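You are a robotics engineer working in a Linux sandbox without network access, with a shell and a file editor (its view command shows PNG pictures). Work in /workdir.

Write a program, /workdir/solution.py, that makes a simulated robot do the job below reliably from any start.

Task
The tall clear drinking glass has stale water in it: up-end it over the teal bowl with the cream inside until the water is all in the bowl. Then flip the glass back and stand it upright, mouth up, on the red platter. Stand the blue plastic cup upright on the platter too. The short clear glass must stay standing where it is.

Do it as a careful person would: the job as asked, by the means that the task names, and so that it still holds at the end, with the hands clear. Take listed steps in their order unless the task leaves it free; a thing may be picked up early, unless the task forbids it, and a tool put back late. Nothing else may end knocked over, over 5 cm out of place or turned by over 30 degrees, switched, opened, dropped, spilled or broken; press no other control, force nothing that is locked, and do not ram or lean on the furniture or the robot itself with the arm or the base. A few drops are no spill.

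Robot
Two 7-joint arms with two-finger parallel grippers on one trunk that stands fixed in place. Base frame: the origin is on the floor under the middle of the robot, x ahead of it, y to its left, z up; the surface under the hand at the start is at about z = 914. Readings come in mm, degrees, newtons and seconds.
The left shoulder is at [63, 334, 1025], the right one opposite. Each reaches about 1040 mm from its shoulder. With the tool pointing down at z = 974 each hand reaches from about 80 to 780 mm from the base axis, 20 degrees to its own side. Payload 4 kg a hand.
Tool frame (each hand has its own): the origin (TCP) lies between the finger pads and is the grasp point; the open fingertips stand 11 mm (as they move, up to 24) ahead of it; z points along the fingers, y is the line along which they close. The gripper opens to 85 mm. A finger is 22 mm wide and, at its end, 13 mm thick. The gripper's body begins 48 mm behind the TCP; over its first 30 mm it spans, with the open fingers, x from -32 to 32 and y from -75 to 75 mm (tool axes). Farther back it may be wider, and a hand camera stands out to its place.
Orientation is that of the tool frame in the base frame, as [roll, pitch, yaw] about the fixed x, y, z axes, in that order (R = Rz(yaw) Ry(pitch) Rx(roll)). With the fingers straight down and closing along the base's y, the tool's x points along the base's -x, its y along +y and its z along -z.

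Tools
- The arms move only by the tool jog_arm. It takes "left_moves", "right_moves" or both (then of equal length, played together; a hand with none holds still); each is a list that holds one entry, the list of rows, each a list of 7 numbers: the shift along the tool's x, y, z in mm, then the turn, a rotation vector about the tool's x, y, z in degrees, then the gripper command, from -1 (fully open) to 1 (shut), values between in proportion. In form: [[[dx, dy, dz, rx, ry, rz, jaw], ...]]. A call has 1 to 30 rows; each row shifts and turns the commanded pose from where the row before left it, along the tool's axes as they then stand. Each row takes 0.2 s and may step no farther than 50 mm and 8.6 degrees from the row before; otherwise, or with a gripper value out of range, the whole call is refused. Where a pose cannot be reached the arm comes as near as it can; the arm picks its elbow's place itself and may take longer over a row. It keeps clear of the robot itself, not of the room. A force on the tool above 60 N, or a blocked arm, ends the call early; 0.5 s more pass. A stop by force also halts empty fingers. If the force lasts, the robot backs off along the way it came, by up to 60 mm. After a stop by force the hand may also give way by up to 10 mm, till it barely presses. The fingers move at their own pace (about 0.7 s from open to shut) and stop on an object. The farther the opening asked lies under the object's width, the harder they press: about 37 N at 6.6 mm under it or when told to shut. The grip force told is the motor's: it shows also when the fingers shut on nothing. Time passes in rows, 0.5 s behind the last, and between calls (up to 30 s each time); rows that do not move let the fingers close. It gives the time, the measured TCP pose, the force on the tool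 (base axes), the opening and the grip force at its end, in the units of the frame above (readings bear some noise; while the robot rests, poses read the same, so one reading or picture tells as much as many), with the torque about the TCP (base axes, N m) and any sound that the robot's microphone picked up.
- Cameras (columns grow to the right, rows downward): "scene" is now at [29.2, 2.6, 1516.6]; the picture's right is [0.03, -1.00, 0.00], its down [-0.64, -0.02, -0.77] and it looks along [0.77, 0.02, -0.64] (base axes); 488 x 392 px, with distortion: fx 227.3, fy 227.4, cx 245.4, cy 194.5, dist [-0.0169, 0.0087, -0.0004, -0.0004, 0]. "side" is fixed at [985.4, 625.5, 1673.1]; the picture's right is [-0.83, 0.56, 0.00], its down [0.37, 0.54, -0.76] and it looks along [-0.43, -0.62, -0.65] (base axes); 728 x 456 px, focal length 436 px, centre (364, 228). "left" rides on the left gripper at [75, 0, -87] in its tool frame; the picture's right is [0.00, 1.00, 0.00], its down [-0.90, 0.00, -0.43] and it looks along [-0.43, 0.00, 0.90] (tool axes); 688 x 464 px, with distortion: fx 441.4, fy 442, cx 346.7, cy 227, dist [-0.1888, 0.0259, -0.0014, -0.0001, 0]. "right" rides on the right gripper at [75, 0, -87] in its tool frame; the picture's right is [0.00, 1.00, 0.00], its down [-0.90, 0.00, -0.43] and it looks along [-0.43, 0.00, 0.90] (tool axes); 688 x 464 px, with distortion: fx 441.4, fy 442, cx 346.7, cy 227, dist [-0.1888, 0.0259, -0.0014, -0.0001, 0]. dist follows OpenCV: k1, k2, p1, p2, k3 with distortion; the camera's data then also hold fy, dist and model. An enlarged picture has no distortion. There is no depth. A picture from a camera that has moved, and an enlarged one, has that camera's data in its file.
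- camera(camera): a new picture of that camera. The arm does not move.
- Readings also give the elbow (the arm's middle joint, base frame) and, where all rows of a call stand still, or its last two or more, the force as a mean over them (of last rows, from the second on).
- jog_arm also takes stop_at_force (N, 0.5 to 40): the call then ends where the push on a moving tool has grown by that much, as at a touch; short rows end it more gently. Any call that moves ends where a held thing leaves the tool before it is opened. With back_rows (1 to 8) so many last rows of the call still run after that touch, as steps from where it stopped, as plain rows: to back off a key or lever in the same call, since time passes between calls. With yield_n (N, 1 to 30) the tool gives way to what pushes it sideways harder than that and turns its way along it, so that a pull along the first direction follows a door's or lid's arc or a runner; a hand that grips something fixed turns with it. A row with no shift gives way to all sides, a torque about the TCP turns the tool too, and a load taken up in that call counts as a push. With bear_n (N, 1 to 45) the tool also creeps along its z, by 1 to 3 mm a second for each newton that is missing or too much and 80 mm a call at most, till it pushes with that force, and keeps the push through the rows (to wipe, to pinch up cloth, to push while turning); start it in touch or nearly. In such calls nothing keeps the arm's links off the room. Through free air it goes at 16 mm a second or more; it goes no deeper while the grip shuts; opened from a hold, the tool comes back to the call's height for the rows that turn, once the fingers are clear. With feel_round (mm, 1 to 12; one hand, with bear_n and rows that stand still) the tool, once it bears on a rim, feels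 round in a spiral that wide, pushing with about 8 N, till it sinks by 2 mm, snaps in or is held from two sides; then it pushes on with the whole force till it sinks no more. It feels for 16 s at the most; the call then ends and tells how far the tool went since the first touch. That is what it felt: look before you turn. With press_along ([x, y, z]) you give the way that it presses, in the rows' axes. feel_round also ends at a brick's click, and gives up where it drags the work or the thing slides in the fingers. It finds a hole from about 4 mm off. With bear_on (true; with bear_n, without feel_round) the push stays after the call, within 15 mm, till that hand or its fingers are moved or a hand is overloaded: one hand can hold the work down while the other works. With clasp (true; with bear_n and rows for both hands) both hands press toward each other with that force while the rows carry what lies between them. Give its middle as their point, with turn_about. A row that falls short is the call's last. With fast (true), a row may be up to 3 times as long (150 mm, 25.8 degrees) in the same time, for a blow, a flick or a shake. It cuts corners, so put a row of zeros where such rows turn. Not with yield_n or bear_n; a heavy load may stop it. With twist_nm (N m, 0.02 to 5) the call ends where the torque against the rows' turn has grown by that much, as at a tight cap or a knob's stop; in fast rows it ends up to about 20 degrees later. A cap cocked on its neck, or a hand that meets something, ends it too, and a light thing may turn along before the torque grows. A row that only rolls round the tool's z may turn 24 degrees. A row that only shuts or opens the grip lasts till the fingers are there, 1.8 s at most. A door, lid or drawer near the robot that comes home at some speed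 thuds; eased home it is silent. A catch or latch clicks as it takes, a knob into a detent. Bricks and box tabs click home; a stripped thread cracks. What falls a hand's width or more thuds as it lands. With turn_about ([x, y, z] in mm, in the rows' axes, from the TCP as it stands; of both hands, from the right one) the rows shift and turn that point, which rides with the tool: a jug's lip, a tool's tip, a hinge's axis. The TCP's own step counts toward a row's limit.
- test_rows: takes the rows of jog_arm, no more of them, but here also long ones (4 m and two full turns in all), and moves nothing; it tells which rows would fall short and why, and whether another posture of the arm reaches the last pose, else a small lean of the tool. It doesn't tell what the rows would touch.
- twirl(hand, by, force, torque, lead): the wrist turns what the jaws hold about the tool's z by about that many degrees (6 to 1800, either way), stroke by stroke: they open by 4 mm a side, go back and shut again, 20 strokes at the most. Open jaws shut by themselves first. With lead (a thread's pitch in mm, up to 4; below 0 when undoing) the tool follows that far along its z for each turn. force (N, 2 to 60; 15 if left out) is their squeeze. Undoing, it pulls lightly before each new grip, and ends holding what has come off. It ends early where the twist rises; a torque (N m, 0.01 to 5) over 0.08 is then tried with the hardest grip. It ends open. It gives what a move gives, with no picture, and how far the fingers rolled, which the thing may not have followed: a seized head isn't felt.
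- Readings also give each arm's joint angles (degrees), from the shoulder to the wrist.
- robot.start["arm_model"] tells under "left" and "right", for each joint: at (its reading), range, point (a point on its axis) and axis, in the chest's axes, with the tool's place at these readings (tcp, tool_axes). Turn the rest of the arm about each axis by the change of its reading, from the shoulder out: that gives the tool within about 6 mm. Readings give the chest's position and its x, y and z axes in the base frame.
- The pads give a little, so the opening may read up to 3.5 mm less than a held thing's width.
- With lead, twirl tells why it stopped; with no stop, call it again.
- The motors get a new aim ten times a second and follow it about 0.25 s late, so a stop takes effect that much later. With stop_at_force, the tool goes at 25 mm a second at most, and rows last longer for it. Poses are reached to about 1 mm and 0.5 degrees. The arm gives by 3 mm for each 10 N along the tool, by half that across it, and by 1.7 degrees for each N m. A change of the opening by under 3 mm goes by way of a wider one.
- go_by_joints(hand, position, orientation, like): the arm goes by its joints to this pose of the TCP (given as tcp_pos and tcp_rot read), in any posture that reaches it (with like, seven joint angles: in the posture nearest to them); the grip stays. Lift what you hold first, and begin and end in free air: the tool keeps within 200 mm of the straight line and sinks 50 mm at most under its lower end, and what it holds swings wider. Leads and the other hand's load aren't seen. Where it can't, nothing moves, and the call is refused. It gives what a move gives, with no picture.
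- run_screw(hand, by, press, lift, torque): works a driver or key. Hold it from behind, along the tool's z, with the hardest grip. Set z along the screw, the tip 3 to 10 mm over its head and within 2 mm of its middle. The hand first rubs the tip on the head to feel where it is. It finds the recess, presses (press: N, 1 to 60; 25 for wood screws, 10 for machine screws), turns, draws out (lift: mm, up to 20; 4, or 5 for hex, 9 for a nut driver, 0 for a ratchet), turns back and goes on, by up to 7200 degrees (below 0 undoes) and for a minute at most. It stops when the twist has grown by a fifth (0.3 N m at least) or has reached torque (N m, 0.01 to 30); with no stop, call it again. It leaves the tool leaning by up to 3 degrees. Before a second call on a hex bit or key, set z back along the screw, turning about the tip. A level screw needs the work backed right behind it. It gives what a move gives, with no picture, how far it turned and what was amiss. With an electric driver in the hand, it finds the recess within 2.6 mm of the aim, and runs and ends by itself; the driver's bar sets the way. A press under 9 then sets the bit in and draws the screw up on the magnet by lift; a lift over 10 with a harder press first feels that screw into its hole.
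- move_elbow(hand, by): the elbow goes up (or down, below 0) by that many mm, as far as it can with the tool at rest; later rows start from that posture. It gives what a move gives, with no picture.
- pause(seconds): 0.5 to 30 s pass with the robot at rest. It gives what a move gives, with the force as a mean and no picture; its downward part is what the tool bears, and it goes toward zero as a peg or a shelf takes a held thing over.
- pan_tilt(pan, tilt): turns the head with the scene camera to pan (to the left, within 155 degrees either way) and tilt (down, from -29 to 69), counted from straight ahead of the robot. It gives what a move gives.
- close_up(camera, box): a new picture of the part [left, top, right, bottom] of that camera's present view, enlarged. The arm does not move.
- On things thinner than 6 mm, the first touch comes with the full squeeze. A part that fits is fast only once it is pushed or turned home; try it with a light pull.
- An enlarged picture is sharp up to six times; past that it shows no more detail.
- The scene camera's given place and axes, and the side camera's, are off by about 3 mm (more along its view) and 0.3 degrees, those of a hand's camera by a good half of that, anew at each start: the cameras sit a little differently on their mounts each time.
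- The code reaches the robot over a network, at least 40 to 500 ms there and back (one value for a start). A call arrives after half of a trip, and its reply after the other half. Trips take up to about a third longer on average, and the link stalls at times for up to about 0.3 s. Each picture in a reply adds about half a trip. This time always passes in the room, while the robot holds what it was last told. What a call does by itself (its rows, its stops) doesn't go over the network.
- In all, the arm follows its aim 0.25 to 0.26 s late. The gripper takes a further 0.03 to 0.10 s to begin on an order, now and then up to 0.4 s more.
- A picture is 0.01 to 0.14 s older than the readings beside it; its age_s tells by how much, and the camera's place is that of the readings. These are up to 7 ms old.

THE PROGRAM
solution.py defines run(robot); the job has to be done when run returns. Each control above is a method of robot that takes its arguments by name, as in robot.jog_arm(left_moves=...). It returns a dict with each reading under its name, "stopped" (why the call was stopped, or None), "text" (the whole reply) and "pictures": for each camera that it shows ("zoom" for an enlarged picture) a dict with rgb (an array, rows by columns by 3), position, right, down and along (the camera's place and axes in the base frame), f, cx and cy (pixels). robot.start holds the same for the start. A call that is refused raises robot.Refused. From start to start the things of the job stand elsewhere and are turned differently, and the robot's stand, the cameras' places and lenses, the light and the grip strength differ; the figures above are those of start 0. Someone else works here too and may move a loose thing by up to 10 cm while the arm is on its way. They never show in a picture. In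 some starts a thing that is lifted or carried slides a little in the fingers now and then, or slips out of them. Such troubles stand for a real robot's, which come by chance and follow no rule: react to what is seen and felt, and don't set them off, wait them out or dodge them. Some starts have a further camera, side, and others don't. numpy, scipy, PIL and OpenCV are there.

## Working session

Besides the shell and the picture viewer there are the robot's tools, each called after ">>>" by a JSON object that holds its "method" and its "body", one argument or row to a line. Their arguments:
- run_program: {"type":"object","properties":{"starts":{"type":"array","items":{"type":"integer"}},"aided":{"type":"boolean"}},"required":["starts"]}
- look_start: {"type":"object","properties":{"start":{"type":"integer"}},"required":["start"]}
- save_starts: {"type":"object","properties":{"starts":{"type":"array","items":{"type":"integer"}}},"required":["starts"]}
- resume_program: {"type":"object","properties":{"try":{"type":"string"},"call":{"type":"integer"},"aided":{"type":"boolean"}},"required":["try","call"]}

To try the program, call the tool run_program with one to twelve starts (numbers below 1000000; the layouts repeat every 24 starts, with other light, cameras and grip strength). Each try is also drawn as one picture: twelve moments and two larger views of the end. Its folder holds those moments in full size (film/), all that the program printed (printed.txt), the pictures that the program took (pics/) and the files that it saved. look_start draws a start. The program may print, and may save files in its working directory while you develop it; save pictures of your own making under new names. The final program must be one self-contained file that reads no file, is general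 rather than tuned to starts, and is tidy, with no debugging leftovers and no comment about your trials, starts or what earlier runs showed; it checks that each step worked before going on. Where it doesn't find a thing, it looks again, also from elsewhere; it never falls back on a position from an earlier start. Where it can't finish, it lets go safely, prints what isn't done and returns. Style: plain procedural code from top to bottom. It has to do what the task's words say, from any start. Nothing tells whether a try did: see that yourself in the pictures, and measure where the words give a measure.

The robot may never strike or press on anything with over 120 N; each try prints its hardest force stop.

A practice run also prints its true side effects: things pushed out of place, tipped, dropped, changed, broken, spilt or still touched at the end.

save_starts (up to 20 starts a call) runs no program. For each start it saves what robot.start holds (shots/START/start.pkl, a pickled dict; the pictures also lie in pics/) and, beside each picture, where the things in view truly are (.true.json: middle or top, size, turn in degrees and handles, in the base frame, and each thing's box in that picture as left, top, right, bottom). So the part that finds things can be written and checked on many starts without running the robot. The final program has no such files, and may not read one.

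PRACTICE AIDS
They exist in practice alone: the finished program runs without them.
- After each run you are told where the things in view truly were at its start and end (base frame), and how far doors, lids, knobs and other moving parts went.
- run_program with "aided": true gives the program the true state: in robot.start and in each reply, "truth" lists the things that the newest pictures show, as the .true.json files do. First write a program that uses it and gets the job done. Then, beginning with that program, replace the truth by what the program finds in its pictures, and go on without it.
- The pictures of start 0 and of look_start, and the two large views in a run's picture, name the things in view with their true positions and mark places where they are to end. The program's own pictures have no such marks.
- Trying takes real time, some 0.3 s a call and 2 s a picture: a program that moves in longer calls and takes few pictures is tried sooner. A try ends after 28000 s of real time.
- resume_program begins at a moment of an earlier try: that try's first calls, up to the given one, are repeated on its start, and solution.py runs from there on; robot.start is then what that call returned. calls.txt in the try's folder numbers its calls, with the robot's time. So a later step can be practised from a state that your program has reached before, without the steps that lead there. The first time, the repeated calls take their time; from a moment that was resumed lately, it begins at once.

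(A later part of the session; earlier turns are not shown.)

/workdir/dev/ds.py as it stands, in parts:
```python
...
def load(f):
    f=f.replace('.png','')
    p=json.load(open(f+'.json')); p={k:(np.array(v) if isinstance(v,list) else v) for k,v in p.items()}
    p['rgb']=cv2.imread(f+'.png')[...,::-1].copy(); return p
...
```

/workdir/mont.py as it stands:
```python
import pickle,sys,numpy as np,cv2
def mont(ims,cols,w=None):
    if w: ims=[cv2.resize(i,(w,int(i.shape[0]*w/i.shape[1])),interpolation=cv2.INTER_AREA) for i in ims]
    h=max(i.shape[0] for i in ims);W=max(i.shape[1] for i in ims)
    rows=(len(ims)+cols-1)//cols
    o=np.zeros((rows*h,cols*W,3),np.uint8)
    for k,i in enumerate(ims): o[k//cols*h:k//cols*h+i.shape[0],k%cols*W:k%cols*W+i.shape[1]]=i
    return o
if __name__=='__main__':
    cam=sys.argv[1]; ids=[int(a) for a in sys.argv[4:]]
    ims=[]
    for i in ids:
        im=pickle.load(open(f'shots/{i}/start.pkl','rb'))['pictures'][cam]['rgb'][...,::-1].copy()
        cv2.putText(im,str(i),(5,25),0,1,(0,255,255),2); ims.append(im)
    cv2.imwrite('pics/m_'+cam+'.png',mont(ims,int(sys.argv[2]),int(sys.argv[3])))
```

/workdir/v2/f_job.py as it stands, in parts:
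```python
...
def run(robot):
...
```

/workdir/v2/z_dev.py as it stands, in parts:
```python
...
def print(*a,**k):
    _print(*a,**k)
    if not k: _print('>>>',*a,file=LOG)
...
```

View /workdir/runs/020_start102/film.png

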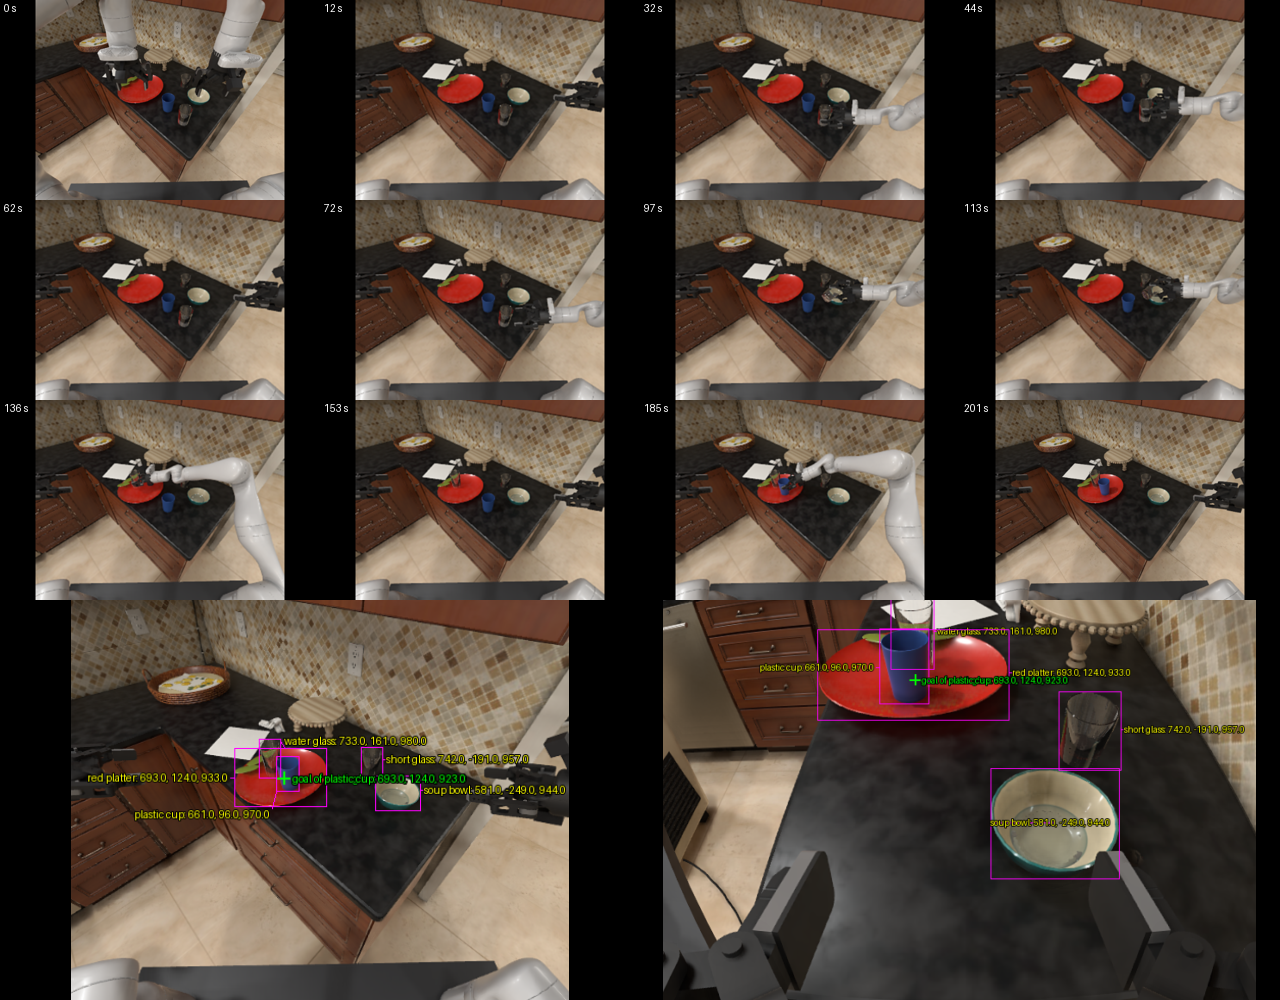

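```bash
cd /workdir && ls runs/020_start100 runs/020_start100/film && ls runs/020_start100/pics | grep png | tr '\n' ' ' && cat runs/020_start100/calls.txt | cut -c1-150 | sed -n 1,110p; cat mm.py
```

```text
runs/020_start100:
calls.txt
film
film.png
pics
printed.txt
solution.py

runs/020_start100/film:
00_0s.png
01_13s.png
02_29s.png
03_49s.png
04_64s.png
05_78s.png
06_90s.png
07_102s.png
08_121s.png
09_146s.png
10_168s.png
11_180s.png
000_left.png 000_right.png 000_scene.png 000_side.png 006_zoom.png 007_zoom.png 008_zoom.png 012_zoom.png 013_zoom.png 014_zoom.png 017_zoom.png 019_zoom.png 023_zoom.png 027_zoom.png 028_zoom.png 029_zoom.png 032_zoom.png 033_zoom.png 034_zoom.png 041_zoom.png 045_zoom.png 046_zoom.png 047_zoom.png 052_zoom.png 053_zoom.png 054_zoom.png 057_zoom.png 058_zoom.png 064_zoom.png 065_zoom.png 066_zoom.png 071_zoom.png 072_zoom.png 073_zoom.png 077_zoom.png 078_zoom.png 079_zoom.png 081_zoom.png 084_zoom.png 087_zoom.png 091_zoom.png 092_zoom.png 093_zoom.png 096_zoom.png 097_zoom.png 098_zoom.png 099_zoom.png 101_zoom.png 102_zoom.png 105_zoom.png 106_zoom.png 111_zoom.png 112_zoom.png 113_zoom.png 118_zoom.png 119_zoom.png 120_zoom.png 1 5.8 s go_by_joints
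2 8.9 s go_by_joints
3 13.2 s go_by_joints
4 13.5 s close_up
5 13.9 s close_up
6 14.4 s close_up
7 20.6 s test_rows
8 23.8 s jog_arm
9 24.0 s close_up
10 24.4 s close_up
11 24.9 s close_up
12 29.4 s jog_arm
13 29.6 s close_up
14 32.4 s jog_arm
15 32.7 s close_up
16 35.2 s jog_arm
17 39.8 s jog_arm
18 40.0 s close_up
19 41.0 s test_rows
20 43.5 s jog_arm
21 43.8 s close_up
22 44.6 s close_up
23 45.0 s close_up
24 49.3 s jog_arm
25 49.6 s close_up
26 50.3 s close_up
27 50.7 s close_up
28 56.0 s jog_arm
29 60.1 s jog_arm
30 63.9 s jog_arm
31 67.7 s pause
32 67.9 s close_up
33 72.4 s jog_arm
34 76.4 s jog_arm
35 76.7 s close_up
36 77.4 s close_up
37 77.8 s close_up
38 79.3 s test_rows
39 84.6 s jog_arm
40 84.9 s close_up
41 85.6 s close_up
42 86.0 s close_up
43 90.0 s jog_arm
44 90.3 s close_up
45 90.7 s close_up
46 96.1 s jog_arm
47 98.6 s jog_arm
48 102.2 s jog_arm
49 102.4 s close_up
50 102.9 s close_up
51 103.3 s close_up
52 106.8 s jog_arm
53 107.0 s test_rows
54 113.6 s jog_arm
55 113.9 s close_up
56 114.3 s close_up
57 114.7 s close_up
58 117.1 s test_rows
59 121.0 s jog_arm
60 121.3 s close_up
61 121.7 s close_up
62 122.2 s close_up
63 126.3 s jog_arm
64 126.5 s close_up
65 129.0 s jog_arm
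66 129.2 s close_up
67 131.7 s jog_arm
68 135.9 s jog_arm
69 136.2 s close_up
70 137.1 s test_rows
71 140.8 s jog_arm
72 141.0 s close_up
73 141.7 s close_up
74 142.2 s close_up
75 145.4 s jog_arm
76 145.7 s close_up
77 146.1 s close_up
78 147.5 s close_up
79 147.9 s close_up
80 151.6 s go_by_joints
81 151.9 s close_up
82 152.4 s close_up
83 156.8 s go_by_joints
84 157.0 s close_up
85 157.4 s close_up
86 162.9 s jog_arm
87 164.5 s jog_arm
88 167.8 s jog_arm
89 168.1 s close_up
90 168.5 s close_up
91 169.0 s close_up
92 172.5 s jog_arm
93 172.8 s test_rows
94 178.9 s jog_arm
95 179.1 s close_up
96 179.5 s close_up
97 180.0 s close_up
import sys,cv2,os
from mont import mont
# mm.py cols width files...
ims=[]
for f in sys.argv[3:]:
    im=cv2.imread(f); 
    w=int(sys.argv[2]); im=cv2.resize(im,(w,int(im.shape[0]*w/im.shape[1])),interpolation=cv2.INTER_AREA if w<im.shape[1] else cv2.INTER_CUBIC)
    t=f.replace('runs/','').replace('/pics/',' ').replace('/film/',' ').replace('.png','')
    cv2.putText(im,t,(3,14),0,0.45,(0,255,255),1); ims.append(im)
cv2.imwrite('/workdir/pics/mm.png',mont(ims,int(sys.argv[1])))
```

```bash
cd /workdir && fs=""; for s in 100 101 102 103 104 105 106 107 108 109 110 111; do fs="$fs $(ls runs/020_start$s/pics/*_zoom.png | tail -1)"; done; python mm.py 4 480 $fs && cp pics/mm.png pics/end_r.png
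fs=""; for s in 100 101 102 103 104 105 106 107 108 109 110 111; do fs="$fs $(ls runs/020_start$s/pics/*_zoom.png | tail -2 | head -1)"; done; python mm.py 4 480 $fs && cp pics/mm.png pics/end_l.png
python - <<'E'
import glob,subprocess
fs=[]
for s in range(100,112):
    L=[l.split() for l in open(f'/workdir/runs/020_start{s}/calls.txt')]
    i=[k for k,l in enumerate(L) if l[-1]=='pause'][0]
    n=sum(l[-1]=='close_up' for l in L[:i])
    fs.append(sorted(glob.glob(f'runs/020_start{s}/pics/*_zoom.png'))[n])
subprocess.run(['python','mm.py','4','480']+fs)
E
cp pics/mm.png pics/drain.png
```

```text
(no output)
```

View /workdir/pics/end_r.png

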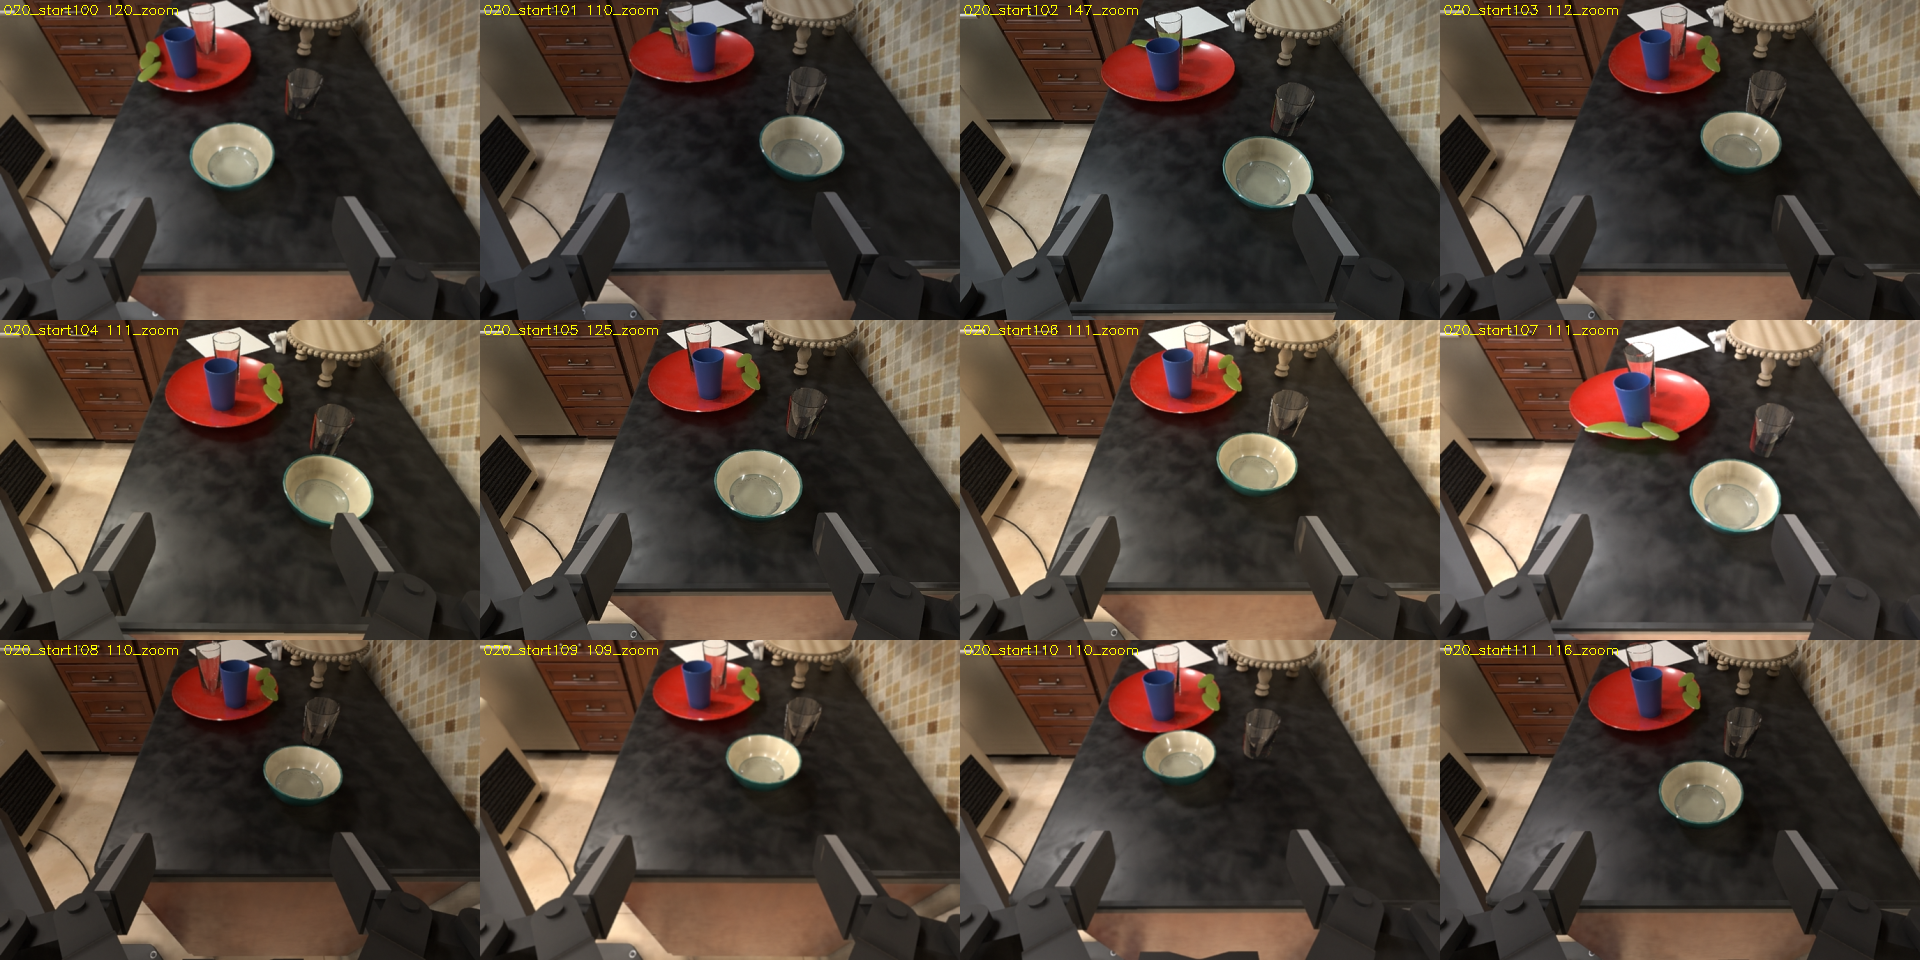

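View /workdir/pics/end_l.png

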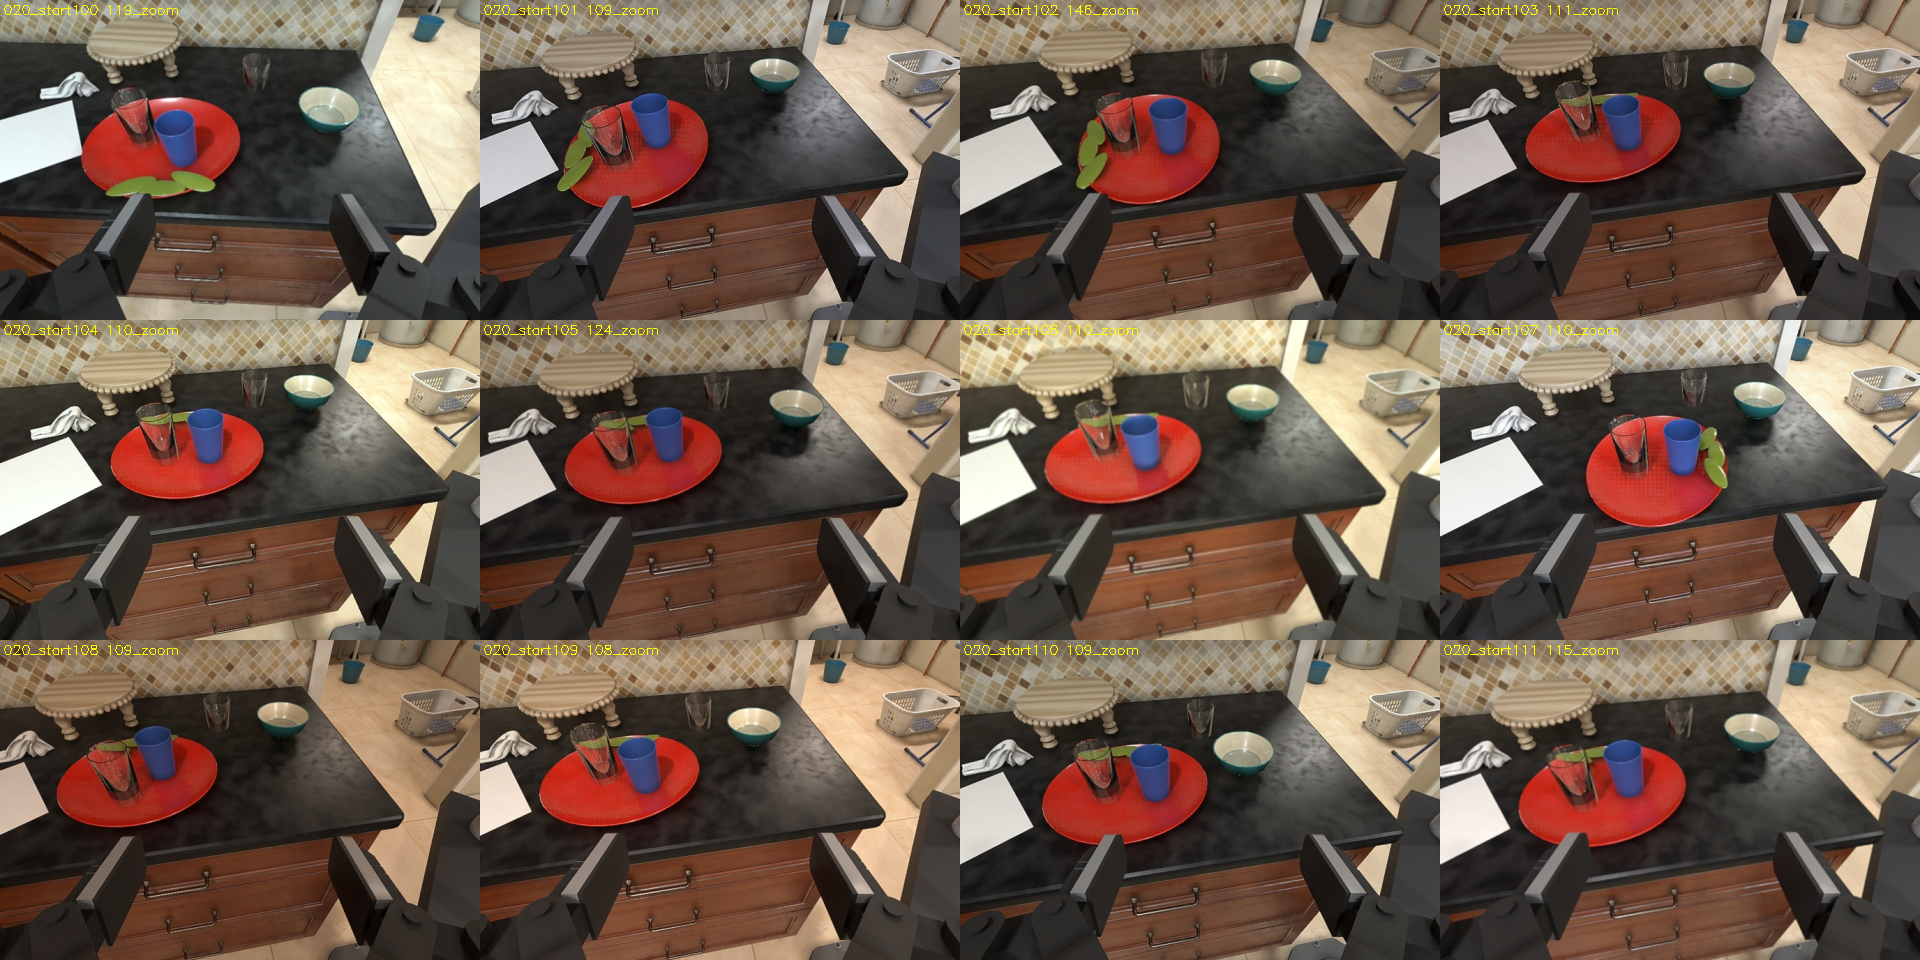

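View /workdir/pics/drain.png

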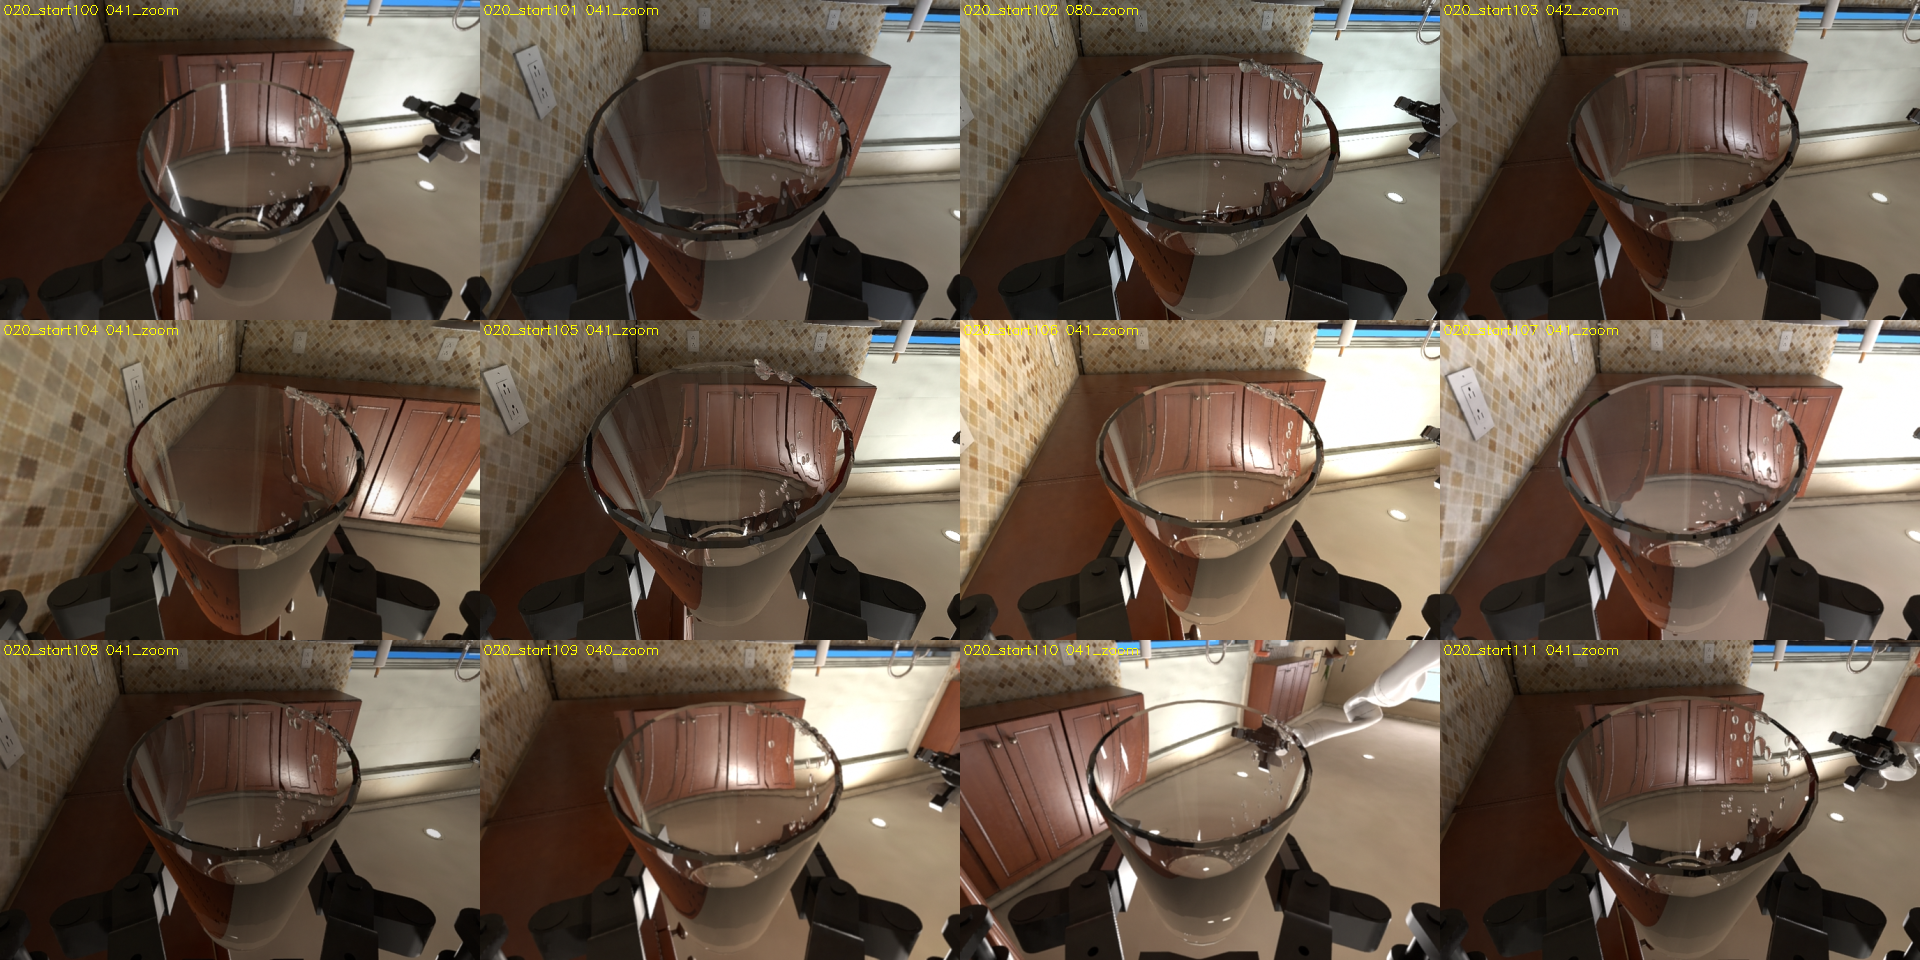

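>>> {"method": "run_program", "body": {
  "starts": [112,113,114,115,116,117,118,119,120,121,122,123]
}}

```text
start 112: the program ran to its end; ended at 155 s after 90 calls; force stops 0; side effects: none; picture: runs/021_start112/film.png
truly, at the start (base frame, mm): water glass middle [488.0, -64.0, 974.0], turned -135.0 degrees; soup bowl middle [638.0, -109.0, 944.0], turned -33.0 degrees; red platter middle [757.0, 205.0, 933.0], turned 137.0 degrees; plastic cup middle [522.0, 113.0, 964.0], turned 12.0 degrees; short glass middle [813.0, -120.0, 957.0], turned -135.0 degrees
truly, at the end (base frame, mm): water glass middle [795.0, 236.0, 980.0], turned -140.0 degrees; soup bowl middle [638.0, -109.0, 944.0], turned -33.0 degrees; red platter middle [757.0, 205.0, 933.0], turned 137.0 degrees; plastic cup middle [720.0, 170.0, 970.0], turned -11.0 degrees; short glass middle [813.0, -120.0, 957.0], turned -135.0 degrees
truly, parts that move: wide top drawer slides from 0 (shut) to 453 (open) mm: 0 at the start, 0 to 0 on the way, 0 at the end
Done: the water is in the bowl, and the glass and the cup stand on the platter.

start 113: the program ran to its end; ended at 167 s after 89 calls; force stops 0; side effects: none; picture: runs/021_start113/film.png
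truly, at the start (base frame, mm): water glass middle [488.0, -134.0, 974.0], turned -135.0 degrees; soup bowl middle [648.0, -163.0, 944.0], turned -63.0 degrees; red platter middle [792.0, 99.0, 933.0], turned -135.0 degrees; plastic cup middle [467.0, -32.0, 964.0], turned -40.0 degrees; short glass middle [813.0, -191.0, 957.0], turned -135.0 degrees
truly, at the end (base frame, mm): water glass middle [843.0, 112.0, 980.0], turned -143.0 degrees; soup bowl middle [648.0, -163.0, 944.0], turned -63.0 degrees; red platter middle [792.0, 99.0, 933.0], turned -135.0 degrees; plastic cup middle [749.0, 79.0, 970.0], turned -47.0 degrees; short glass middle [813.0, -191.0, 957.0], turned -135.0 degrees
truly, parts that move: wide top drawer slides from 0 (shut) to 453 (open) mm: 0 at the start, 0 to 0 on the way, 0 at the end
Done: the water is in the bowl, and the glass and the cup stand on the platter.

start 114: the program ran to its end; ended at 152 s after 89 calls; force stops 0; side effects: none; picture: runs/021_start114/film.png
truly, at the start (base frame, mm): water glass middle [453.0, -28.0, 974.0], turned -135.0 degrees; soup bowl middle [602.0, -78.0, 944.0], turned -141.0 degrees; red platter middle [724.0, 211.0, 933.0], turned -130.0 degrees; plastic cup middle [520.0, 70.0, 964.0], turned 167.0 degrees; short glass middle [778.0, -85.0, 957.0], turned -135.0 degrees
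truly, at the end (base frame, mm): water glass middle [771.0, 241.0, 980.0], turned -143.0 degrees; soup bowl middle [602.0, -78.0, 944.0], turned -141.0 degrees; red platter middle [724.0, 211.0, 933.0], turned -130.0 degrees; plastic cup middle [694.0, 177.0, 970.0], turned 147.0 degrees; short glass middle [778.0, -85.0, 957.0], turned -135.0 degrees
truly, parts that move: wide top drawer slides from 0 (shut) to 453 (open) mm: 0 at the start, 0 to 0 on the way, 0 at the end
Done: the water is in the bowl, and the glass and the cup stand on the platter.

start 115: the program ran to its end; ended at 176 s after 90 calls; force stops 0; side effects: none; picture: runs/021_start115/film.png
truly, at the start (base frame, mm): water glass middle [488.0, -64.0, 974.0], turned -135.0 degrees; soup bowl middle [670.0, -216.0, 944.0], turned 132.0 degrees; red platter middle [792.0, 170.0, 933.0], turned -135.0 degrees; plastic cup middle [642.0, -18.0, 964.0], turned 129.0 degrees; short glass middle [813.0, -120.0, 957.0], turned -135.0 degrees
truly, at the end (base frame, mm): water glass middle [844.0, 191.0, 980.0], turned -142.0 degrees; soup bowl middle [670.0, -216.0, 944.0], turned 132.0 degrees; red platter middle [792.0, 170.0, 933.0], turned -135.0 degrees; plastic cup middle [747.0, 154.0, 970.0], turned 118.0 degrees; short glass middle [813.0, -120.0, 957.0], turned -135.0 degrees
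truly, parts that move: wide top drawer slides from 0 (shut) to 453 (open) mm: 0 at the start, 0 to 0 on the way, 0 at the end
Done: the water is in the bowl, and the glass and the cup stand on the platter.

start 116: the program ran to its end; ended at 146 s after 89 calls; force stops 0; side effects: none; picture: runs/021_start116/film.png
truly, at the start (base frame, mm): water glass middle [453.0, -170.0, 974.0], turned -135.0 degrees; soup bowl middle [637.0, -307.0, 944.0], turned -88.0 degrees; red platter middle [733.0, 78.0, 933.0], turned -140.0 degrees; plastic cup middle [534.0, -66.0, 964.0], turned 170.0 degrees; short glass middle [778.0, -226.0, 957.0], turned -135.0 degrees
truly, at the end (base frame, mm): water glass middle [768.0, 128.0, 980.0], turned -143.0 degrees; soup bowl middle [637.0, -307.0, 944.0], turned -88.0 degrees; red platter middle [733.0, 78.0, 933.0], turned -140.0 degrees; plastic cup middle [709.0, 25.0, 970.0], turned 177.0 degrees; short glass middle [778.0, -226.0, 957.0], turned -135.0 degrees
truly, parts that move: wide top drawer slides from 0 (shut) to 453 (open) mm: 0 at the start, 0 to 0 on the way, 0 at the end
Done: the water is in the bowl, and the glass and the cup stand on the platter.

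start 117: the program ran to its end; ended at 144 s after 89 calls; force stops 0; side effects: none; picture: runs/021_start117/film.png
truly, at the start (base frame, mm): water glass middle [523.0, -99.0, 974.0], turned -135.0 degrees; soup bowl middle [716.0, -231.0, 944.0], turned -138.0 degrees; red platter middle [771.0, 136.0, 933.0], turned 121.0 degrees; plastic cup middle [597.0, -41.0, 964.0], turned 140.0 degrees; short glass middle [849.0, -156.0, 957.0], turned -135.0 degrees
truly, at the end (base frame, mm): water glass middle [807.0, 162.0, 980.0], turned -142.0 degrees; soup bowl middle [716.0, -231.0, 944.0], turned -138.0 degrees; red platter middle [771.0, 136.0, 933.0], turned 121.0 degrees; plastic cup middle [730.0, 101.0, 970.0], turned 141.0 degrees; short glass middle [849.0, -156.0, 957.0], turned -135.0 degrees
truly, parts that move: wide top drawer slides from 0 (shut) to 453 (open) mm: 0 at the start, 0 to 0 on the way, 0 at the end
Done: the water is in the bowl, and the glass and the cup stand on the platter.

start 118: the program ran to its end; ended at 163 s after 89 calls; force stops 0; side effects: none; picture: runs/021_start118/film.png
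truly, at the start (base frame, mm): water glass middle [453.0, -99.0, 974.0], turned -135.0 degrees; soup bowl middle [591.0, -140.0, 944.0], turned 44.0 degrees; red platter middle [757.0, 134.0, 933.0], turned -135.0 degrees; plastic cup middle [525.0, -18.0, 964.0], turned -177.0 degrees; short glass middle [778.0, -155.0, 957.0], turned -135.0 degrees
truly, at the end (base frame, mm): water glass middle [792.0, 158.0, 980.0], turned -143.0 degrees; soup bowl middle [591.0, -140.0, 944.0], turned 44.0 degrees; red platter middle [757.0, 134.0, 933.0], turned -135.0 degrees; plastic cup middle [721.0, 104.0, 970.0], turned 167.0 degrees; short glass middle [778.0, -155.0, 957.0], turned -135.0 degrees
truly, parts that move: wide top drawer slides from 0 (shut) to 453 (open) mm: 0 at the start, 0 to 0 on the way, 0 at the end
Done: the water is in the bowl, and the glass and the cup stand on the platter.

start 119: the program ran to its end; ended at 151 s after 99 calls; force stops 0; side effects: none; picture: runs/021_start119/film.png
truly, at the start (base frame, mm): water glass middle [417.0, -134.0, 974.0], turned -135.0 degrees; soup bowl middle [554.0, -177.0, 944.0], turned 134.0 degrees; red platter middle [721.0, 99.0, 933.0], turned -135.0 degrees; plastic cup middle [459.0, 35.0, 964.0], turned -51.0 degrees; short glass middle [742.0, -191.0, 957.0], turned -135.0 degrees
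truly, at the end (base frame, mm): water glass middle [757.0, 123.0, 980.0], turned -143.0 degrees; soup bowl middle [554.0, -177.0, 944.0], turned 134.0 degrees; red platter middle [721.0, 99.0, 933.0], turned -135.0 degrees; plastic cup middle [686.0, 67.0, 970.0], turned -75.0 degrees; short glass middle [742.0, -191.0, 957.0], turned -135.0 degrees
truly, parts that move: wide top drawer slides from 0 (shut) to 453 (open) mm: 0 at the start, 0 to 0 on the way, 0 at the end
Done: the water is in the bowl, and the glass and the cup stand on the platter.

start 120: the program ran to its end; ended at 166 s after 89 calls; force stops 0; side effects: none; picture: runs/021_start120/film.png
truly, at the start (base frame, mm): water glass middle [417.0, -134.0, 974.0], turned -135.0 degrees; soup bowl middle [586.0, -295.0, 944.0], turned 26.0 degrees; red platter middle [671.0, 149.0, 933.0], turned -127.0 degrees; plastic cup middle [534.0, -74.0, 964.0], turned -140.0 degrees; short glass middle [742.0, -191.0, 957.0], turned -135.0 degrees
truly, at the end (base frame, mm): water glass middle [697.0, 194.0, 980.0], turned -127.0 degrees; soup bowl middle [586.0, -295.0, 944.0], turned 26.0 degrees; red platter middle [671.0, 149.0, 933.0], turned -127.0 degrees; plastic cup middle [647.0, 108.0, 970.0], turned -127.0 degrees; short glass middle [742.0, -191.0, 957.0], turned -135.0 degrees
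truly, parts that move: wide top drawer slides from 0 (shut) to 453 (open) mm: 0 at the start, 0 to 0 on the way, 0 at the end
Done: the water is in the bowl, and the glass and the cup stand on the platter.

start 121: the program ran to its end; ended at 104 s after 66 calls; force stops 0; side effects: water glass n5 tipped; water glass n5 is still touched; picture: runs/021_start121/film.png
truly, at the start (base frame, mm): water glass middle [488.0, -64.0, 974.0], turned -135.0 degrees; soup bowl middle [605.0, -147.0, 944.0], turned -119.0 degrees; red platter middle [792.0, 170.0, 933.0], turned -135.0 degrees; plastic cup middle [544.0, 22.0, 964.0], turned 158.0 degrees; short glass middle [813.0, -120.0, 957.0], turned -135.0 degrees
truly, at the end (base frame, mm): water glass middle [408.0, -289.0, 1146.0], turned -162.0 degrees; soup bowl middle [605.0, -147.0, 944.0], turned -118.0 degrees; red platter middle [792.0, 170.0, 933.0], turned -135.0 degrees; plastic cup middle [541.0, 27.0, 964.0], turned 153.0 degrees; short glass middle [813.0, -120.0, 957.0], turned -135.0 degrees
truly, parts that move: wide top drawer slides from 0 (shut) to 453 (open) mm: 0 at the start, 0 to 0 on the way, 0 at the end
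Setback: no clear way is in reach
Setback: the hand fell short of its aim
Setback: the hand fell short of its aim
Setback: the hand fell short of its aim
Setback: the hand fell short of its aim
Setback: the hand fell short of its aim
Setback: the hand fell short of its aim
Setback: the hand fell short of its aim
Setback: the hand fell short of its aim
Setback: the hand fell short of its aim
Setback: the hand fell short of its aim
Setback: the hand fell short of its aim
Setback: the hand fell short of its aim
Not done: stand the glass on the platter; stand the cup on the platter

start 122: the program ran to its end; ended at 155 s after 89 calls; force stops 0; side effects: none; picture: runs/021_start122/film.png
truly, at the start (base frame, mm): water glass middle [453.0, -99.0, 974.0], turned -135.0 degrees; soup bowl middle [595.0, -182.0, 944.0], turned 156.0 degrees; red platter middle [779.0, 132.0, 933.0], turned -136.0 degrees; plastic cup middle [523.0, -16.0, 964.0], turned 178.0 degrees; short glass middle [778.0, -156.0, 957.0], turned -135.0 degrees
truly, at the end (base frame, mm): water glass middle [827.0, 148.0, 980.0], turned -148.0 degrees; soup bowl middle [595.0, -182.0, 944.0], turned 157.0 degrees; red platter middle [779.0, 132.0, 933.0], turned -136.0 degrees; plastic cup middle [734.0, 113.0, 970.0], turned 170.0 degrees; short glass middle [778.0, -156.0, 957.0], turned -135.0 degrees
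truly, parts that move: wide top drawer slides from 0 (shut) to 453 (open) mm: 0 at the start, 0 to 0 on the way, 0 at the end
Done: the water is in the bowl, and the glass and the cup stand on the platter.

start 123: the program ran to its end; ended at 167 s after 100 calls; force stops 0; side effects: none; picture: runs/021_start123/film.png
truly, at the start (base frame, mm): water glass middle [417.0, -64.0, 974.0], turned -135.0 degrees; soup bowl middle [601.0, -209.0, 944.0], turned 156.0 degrees; red platter middle [721.0, 170.0, 933.0], turned -135.0 degrees; plastic cup middle [525.0, 39.0, 964.0], turned -110.0 degrees; short glass middle [742.0, -120.0, 957.0], turned -135.0 degrees
truly, at the end (base frame, mm): water glass middle [756.0, 194.0, 980.0], turned -142.0 degrees; soup bowl middle [601.0, -209.0, 944.0], turned 156.0 degrees; red platter middle [721.0, 170.0, 933.0], turned -135.0 degrees; plastic cup middle [683.0, 138.0, 970.0], turned -130.0 degrees; short glass middle [742.0, -120.0, 957.0], turned -135.0 degrees
truly, parts that move: wide top drawer slides from 0 (shut) to 453 (open) mm: 0 at the start, 0 to 0 on the way, 0 at the end
Setback: the glass or the bowl shifted before the pour
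Done: the water is in the bowl, and the glass and the cup stand on the platter.
```

View /workdir/runs/021_start121/film.png

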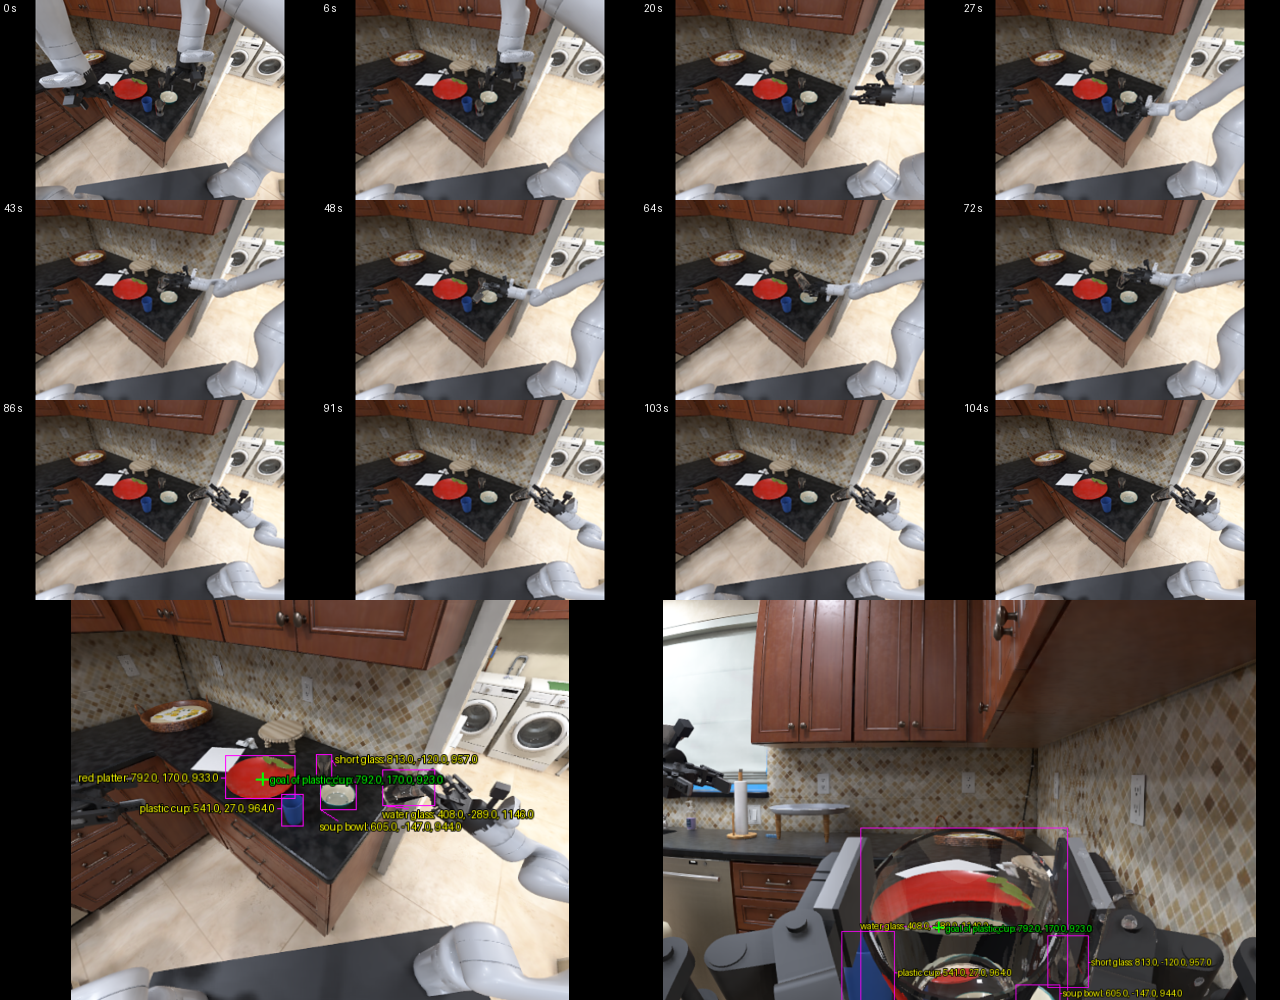

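```bash
cd /workdir && cat runs/021_start121/calls.txt | tr '\n' ';'; ls runs/021_start121/pics | grep png | tr '\n' ' '; cat v2/z_dev.py; cat v2/build.sh; cat st.sh; python - <<'E'
import glob,json,subprocess
fs=[]
for f in sorted(glob.glob('runs/021_start121/pics/*_zoom.png')):
    j=json.load(open(f.replace('.png','.json')))
    print(f[-12:],[round(x) for x in j['position']] if 'position' in j else j.keys())
E
```

```text
1 5.8 s go_by_joints;2 8.9 s go_by_joints;3 13.1 s go_by_joints;4 13.2 s close_up;5 13.3 s close_up;6 13.4 s close_up;7 19.8 s test_rows;8 22.7 s jog_arm;9 22.8 s close_up;10 22.9 s close_up;11 23.0 s close_up;12 27.1 s jog_arm;13 27.2 s close_up;14 29.6 s jog_arm;15 29.6 s close_up;16 32.0 s jog_arm;17 36.4 s jog_arm;18 36.4 s close_up;19 37.1 s test_rows;20 39.1 s jog_arm;21 39.2 s close_up;22 39.6 s close_up;23 39.7 s close_up;24 40.9 s test_rows;25 42.8 s jog_arm;26 42.9 s close_up;27 43.3 s close_up;28 43.4 s close_up;29 47.4 s jog_arm;30 47.4 s close_up;31 47.8 s close_up;32 47.9 s close_up;33 52.9 s jog_arm;34 56.9 s jog_arm;35 60.2 s jog_arm;36 63.8 s pause;37 63.9 s close_up;38 68.0 s jog_arm;39 71.5 s jog_arm;40 71.6 s close_up;41 72.0 s close_up;42 72.1 s close_up;43 75.4 s jog_arm;44 80.0 s jog_arm;45 81.1 s jog_arm;46 82.6 s jog_arm;47 84.0 s jog_arm;48 84.9 s jog_arm;49 86.1 s jog_arm;50 87.1 s jog_arm;51 88.2 s jog_arm;52 89.2 s jog_arm;53 90.4 s jog_arm;54 91.3 s jog_arm;55 92.5 s jog_arm;56 93.5 s jog_arm;57 94.7 s jog_arm;58 95.7 s jog_arm;59 96.8 s jog_arm;60 97.8 s jog_arm;61 99.0 s jog_arm;62 99.8 s jog_arm;63 101.0 s jog_arm;64 101.9 s jog_arm;65 103.1 s jog_arm;66 104.1 s jog_arm;000_left.png 000_right.png 000_scene.png 000_side.png 006_zoom.png 007_zoom.png 008_zoom.png 012_zoom.png 013_zoom.png 014_zoom.png 017_zoom.png 019_zoom.png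 023_zoom.png 026_zoom.png 027_zoom.png 028_zoom.png 032_zoom.png 033_zoom.png 034_zoom.png 036_zoom.png 037_zoom.png 038_zoom.png 046_zoom.png 050_zoom.png 051_zoom.png 052_zoom.png 

# ================================================================ development logging
import sys, pickle, time
np.set_printoptions(precision=1, suppress=True, linewidth=220)
DEBUG=[]; META=[]; TR={}; JOB={}
NAMES={'water glass':'glass','plastic cup':'cup','short glass':'short glass','soup bowl':'bowl','red platter':'platter'}
LOG=open('log.txt','w',buffering=1)
def say(*a): print(*a,file=LOG)
def note(r):
    job=JOB.get('job')
    for t in r.get('truth',[]):
        if t['name'] not in NAMES:
            continue
        n=NAMES[t['name']]; old=TR.get(n); TR[n]=t
        if job and n==job['held']:
            if 'right_tcp_pos' in r:
                p,R=tool({'now':r}); loc=R.T@(t['centre']-p); last=JOB.get('loc')
                if last is None or np.linalg.norm(loc-last)>3: say('      HELD' if last is None else '      SLID',n,loc,'tilt',t.get('tilt'),'z',t['foot_top_z'][0]); JOB['loc']=loc
        elif old and (np.linalg.norm(np.array(old['centre'])-t['centre'])>2.5 or abs(old.get('tilt',0)-t.get('tilt',0))>2): say('      MOVED',n,old['centre'],'->',t['centre'],'tilt',t.get('tilt'))
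    if job and not job['held']: JOB['loc']=None
class Spy:
    def __init__(s,r): s.r=r; s.start=r.start; s.Refused=r.Refused; s.n=0; note(r.start)
    def __getattr__(s,k):
        def call(**kw):
            f=sys._getframe(1); names=[]
            while f and f.f_code.co_name!='_run' and f.f_code.co_name!='run':
                if 'job' in f.f_locals: JOB['job']=f.f_locals['job']
                names.append(f.f_code.co_name); f=f.f_back
            who='<'.join(n for n in names if n not in('jog','move','take_view','<listcomp>','errand','choose') and not n.startswith('w_'))
            s.n+=1
            try: r=getattr(s.r,k)(**kw)
            except Exception as e: say(s.n,who,k,'REFUSED',e); raise
            if k=='test_rows':
                if 'every row' not in r['text']: say(s.n,who,'TEST',r['text'][22:130])
            elif k=='close_up':
                note(r); META.append(dict(tag=who,cam=kw['camera'],zoom=True,now={a:b for a,b in JOB['job']['now'].items() if a not in('pictures','text','arm_model','truth')},truth=dict(TR),held=JOB['job']['held'],hold=JOB['job']['hold'],at=dict(JOB['job']['at'])))
                pickle.dump((META,None),open('meta.pkl','wb'))
            else:
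                extra=[l[:150] for l in r['text'].split('\n') if not l.startswith(('t:','left_','right_','chest','head','stops so','hardest')) and 'joints allow' not in l and l.strip()]
                say(s.n,f"{r['t']:.0f}s",who,pose_now({'now':r}).round().astype(int),'q',np.round(r['right_joint angles']).astype(int),f"F{np.linalg.norm(r['right_contact_force']):.0f} o{r['right_opening']:.0f}",'e',np.round(r['right_elbow']).astype(int),*extra); note(r)
            return r
        return call
_locate,_hold,_run,_print=locate,measure_hold,run,print
def w_locate(job,name,views):
    r0=_locate(job,name,views); r=None if r0[0] is None else r0; d=DEBUG[-1]; t=TR.get(name)
    e=apart(r[0],np.array(t['centre'])) if r and t else 0
    if r is None or len(views)==1 or e>max(6,1.5*r[1]) or d[1]<0.45 or d[2]>0.75*d[1]:
        say('      see',name,'NONE' if r is None else f'{r[0][:2]} err {e:.1f} said {r[1]:.1f}',f'support {d[1]:.2f} second {d[2]:.2f}',np.round(d[3],2).tolist(),'BAD' if r and e>max(8,2*r[1]) else '')
    return r0
def w_hold(job,name):
    r=_hold(job,name); say('      hold',r and {k:float(v) for k,v in r.items()},f'{DEBUG[-1][1]:.2f}'); return r
locate,measure_hold=w_locate,w_hold
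def print(*a,**k):
    _print(*a,**k)
    if not k: _print('>>>',*a,file=LOG)
def run(robot): _run(Spy(robot))
#!/bin/bash
cd /workdir/v2
if [ "$1" = dev ]; then cat a_head.py b_pose.py c_see.py d_move.py e_plan.py f_job.py z_dev.py > ../solution.py
else cat a_head.py b_pose.py c_see.py d_move.py e_plan.py f_job.py | grep -v 'DEBUG' > ../solution.py; fi
#!/bin/bash
# usage: st.sh RUN  -> short digest
for d in $(ls -d runs/$1_start* | sort -t t -k3 -n); do echo "== $d $(tail -1 $d/log.txt | cut -c1-40)"; grep -E ">>> Setback|MOVED|SLID|BAD|TEST|REFUSED|hold None|stopped" $d/log.txt | grep -v "changed by as much" | sed 's/^ *//; s/q \[[^]]*\]//' | cut -c1-${2:-130} | head -${3:-14}; done
006_zoom.png [26, -10, 1510]
007_zoom.png [368, 397, 1316]
008_zoom.png [336, -353, 1294]
012_zoom.png [26, -10, 1510]
013_zoom.png [368, 397, 1316]
014_zoom.png [431, -160, 1221]
017_zoom.png [432, -158, 1102]
019_zoom.png [456, -110, 1080]
023_zoom.png [460, -113, 1214]
026_zoom.png [563, -176, 1244]
027_zoom.png [26, -10, 1510]
028_zoom.png [369, 397, 1316]
032_zoom.png [542, -203, 1233]
033_zoom.png [26, -10, 1510]
034_zoom.png [369, 397, 1316]
036_zoom.png [582, -225, 1144]
037_zoom.png [26, -10, 1510]
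038_zoom.png [369, 397, 1316]
046_zoom.png [563, -225, 994]
050_zoom.png [542, -202, 1267]
051_zoom.png [26, -10, 1510]
052_zoom.png [368, 397, 1316]
```

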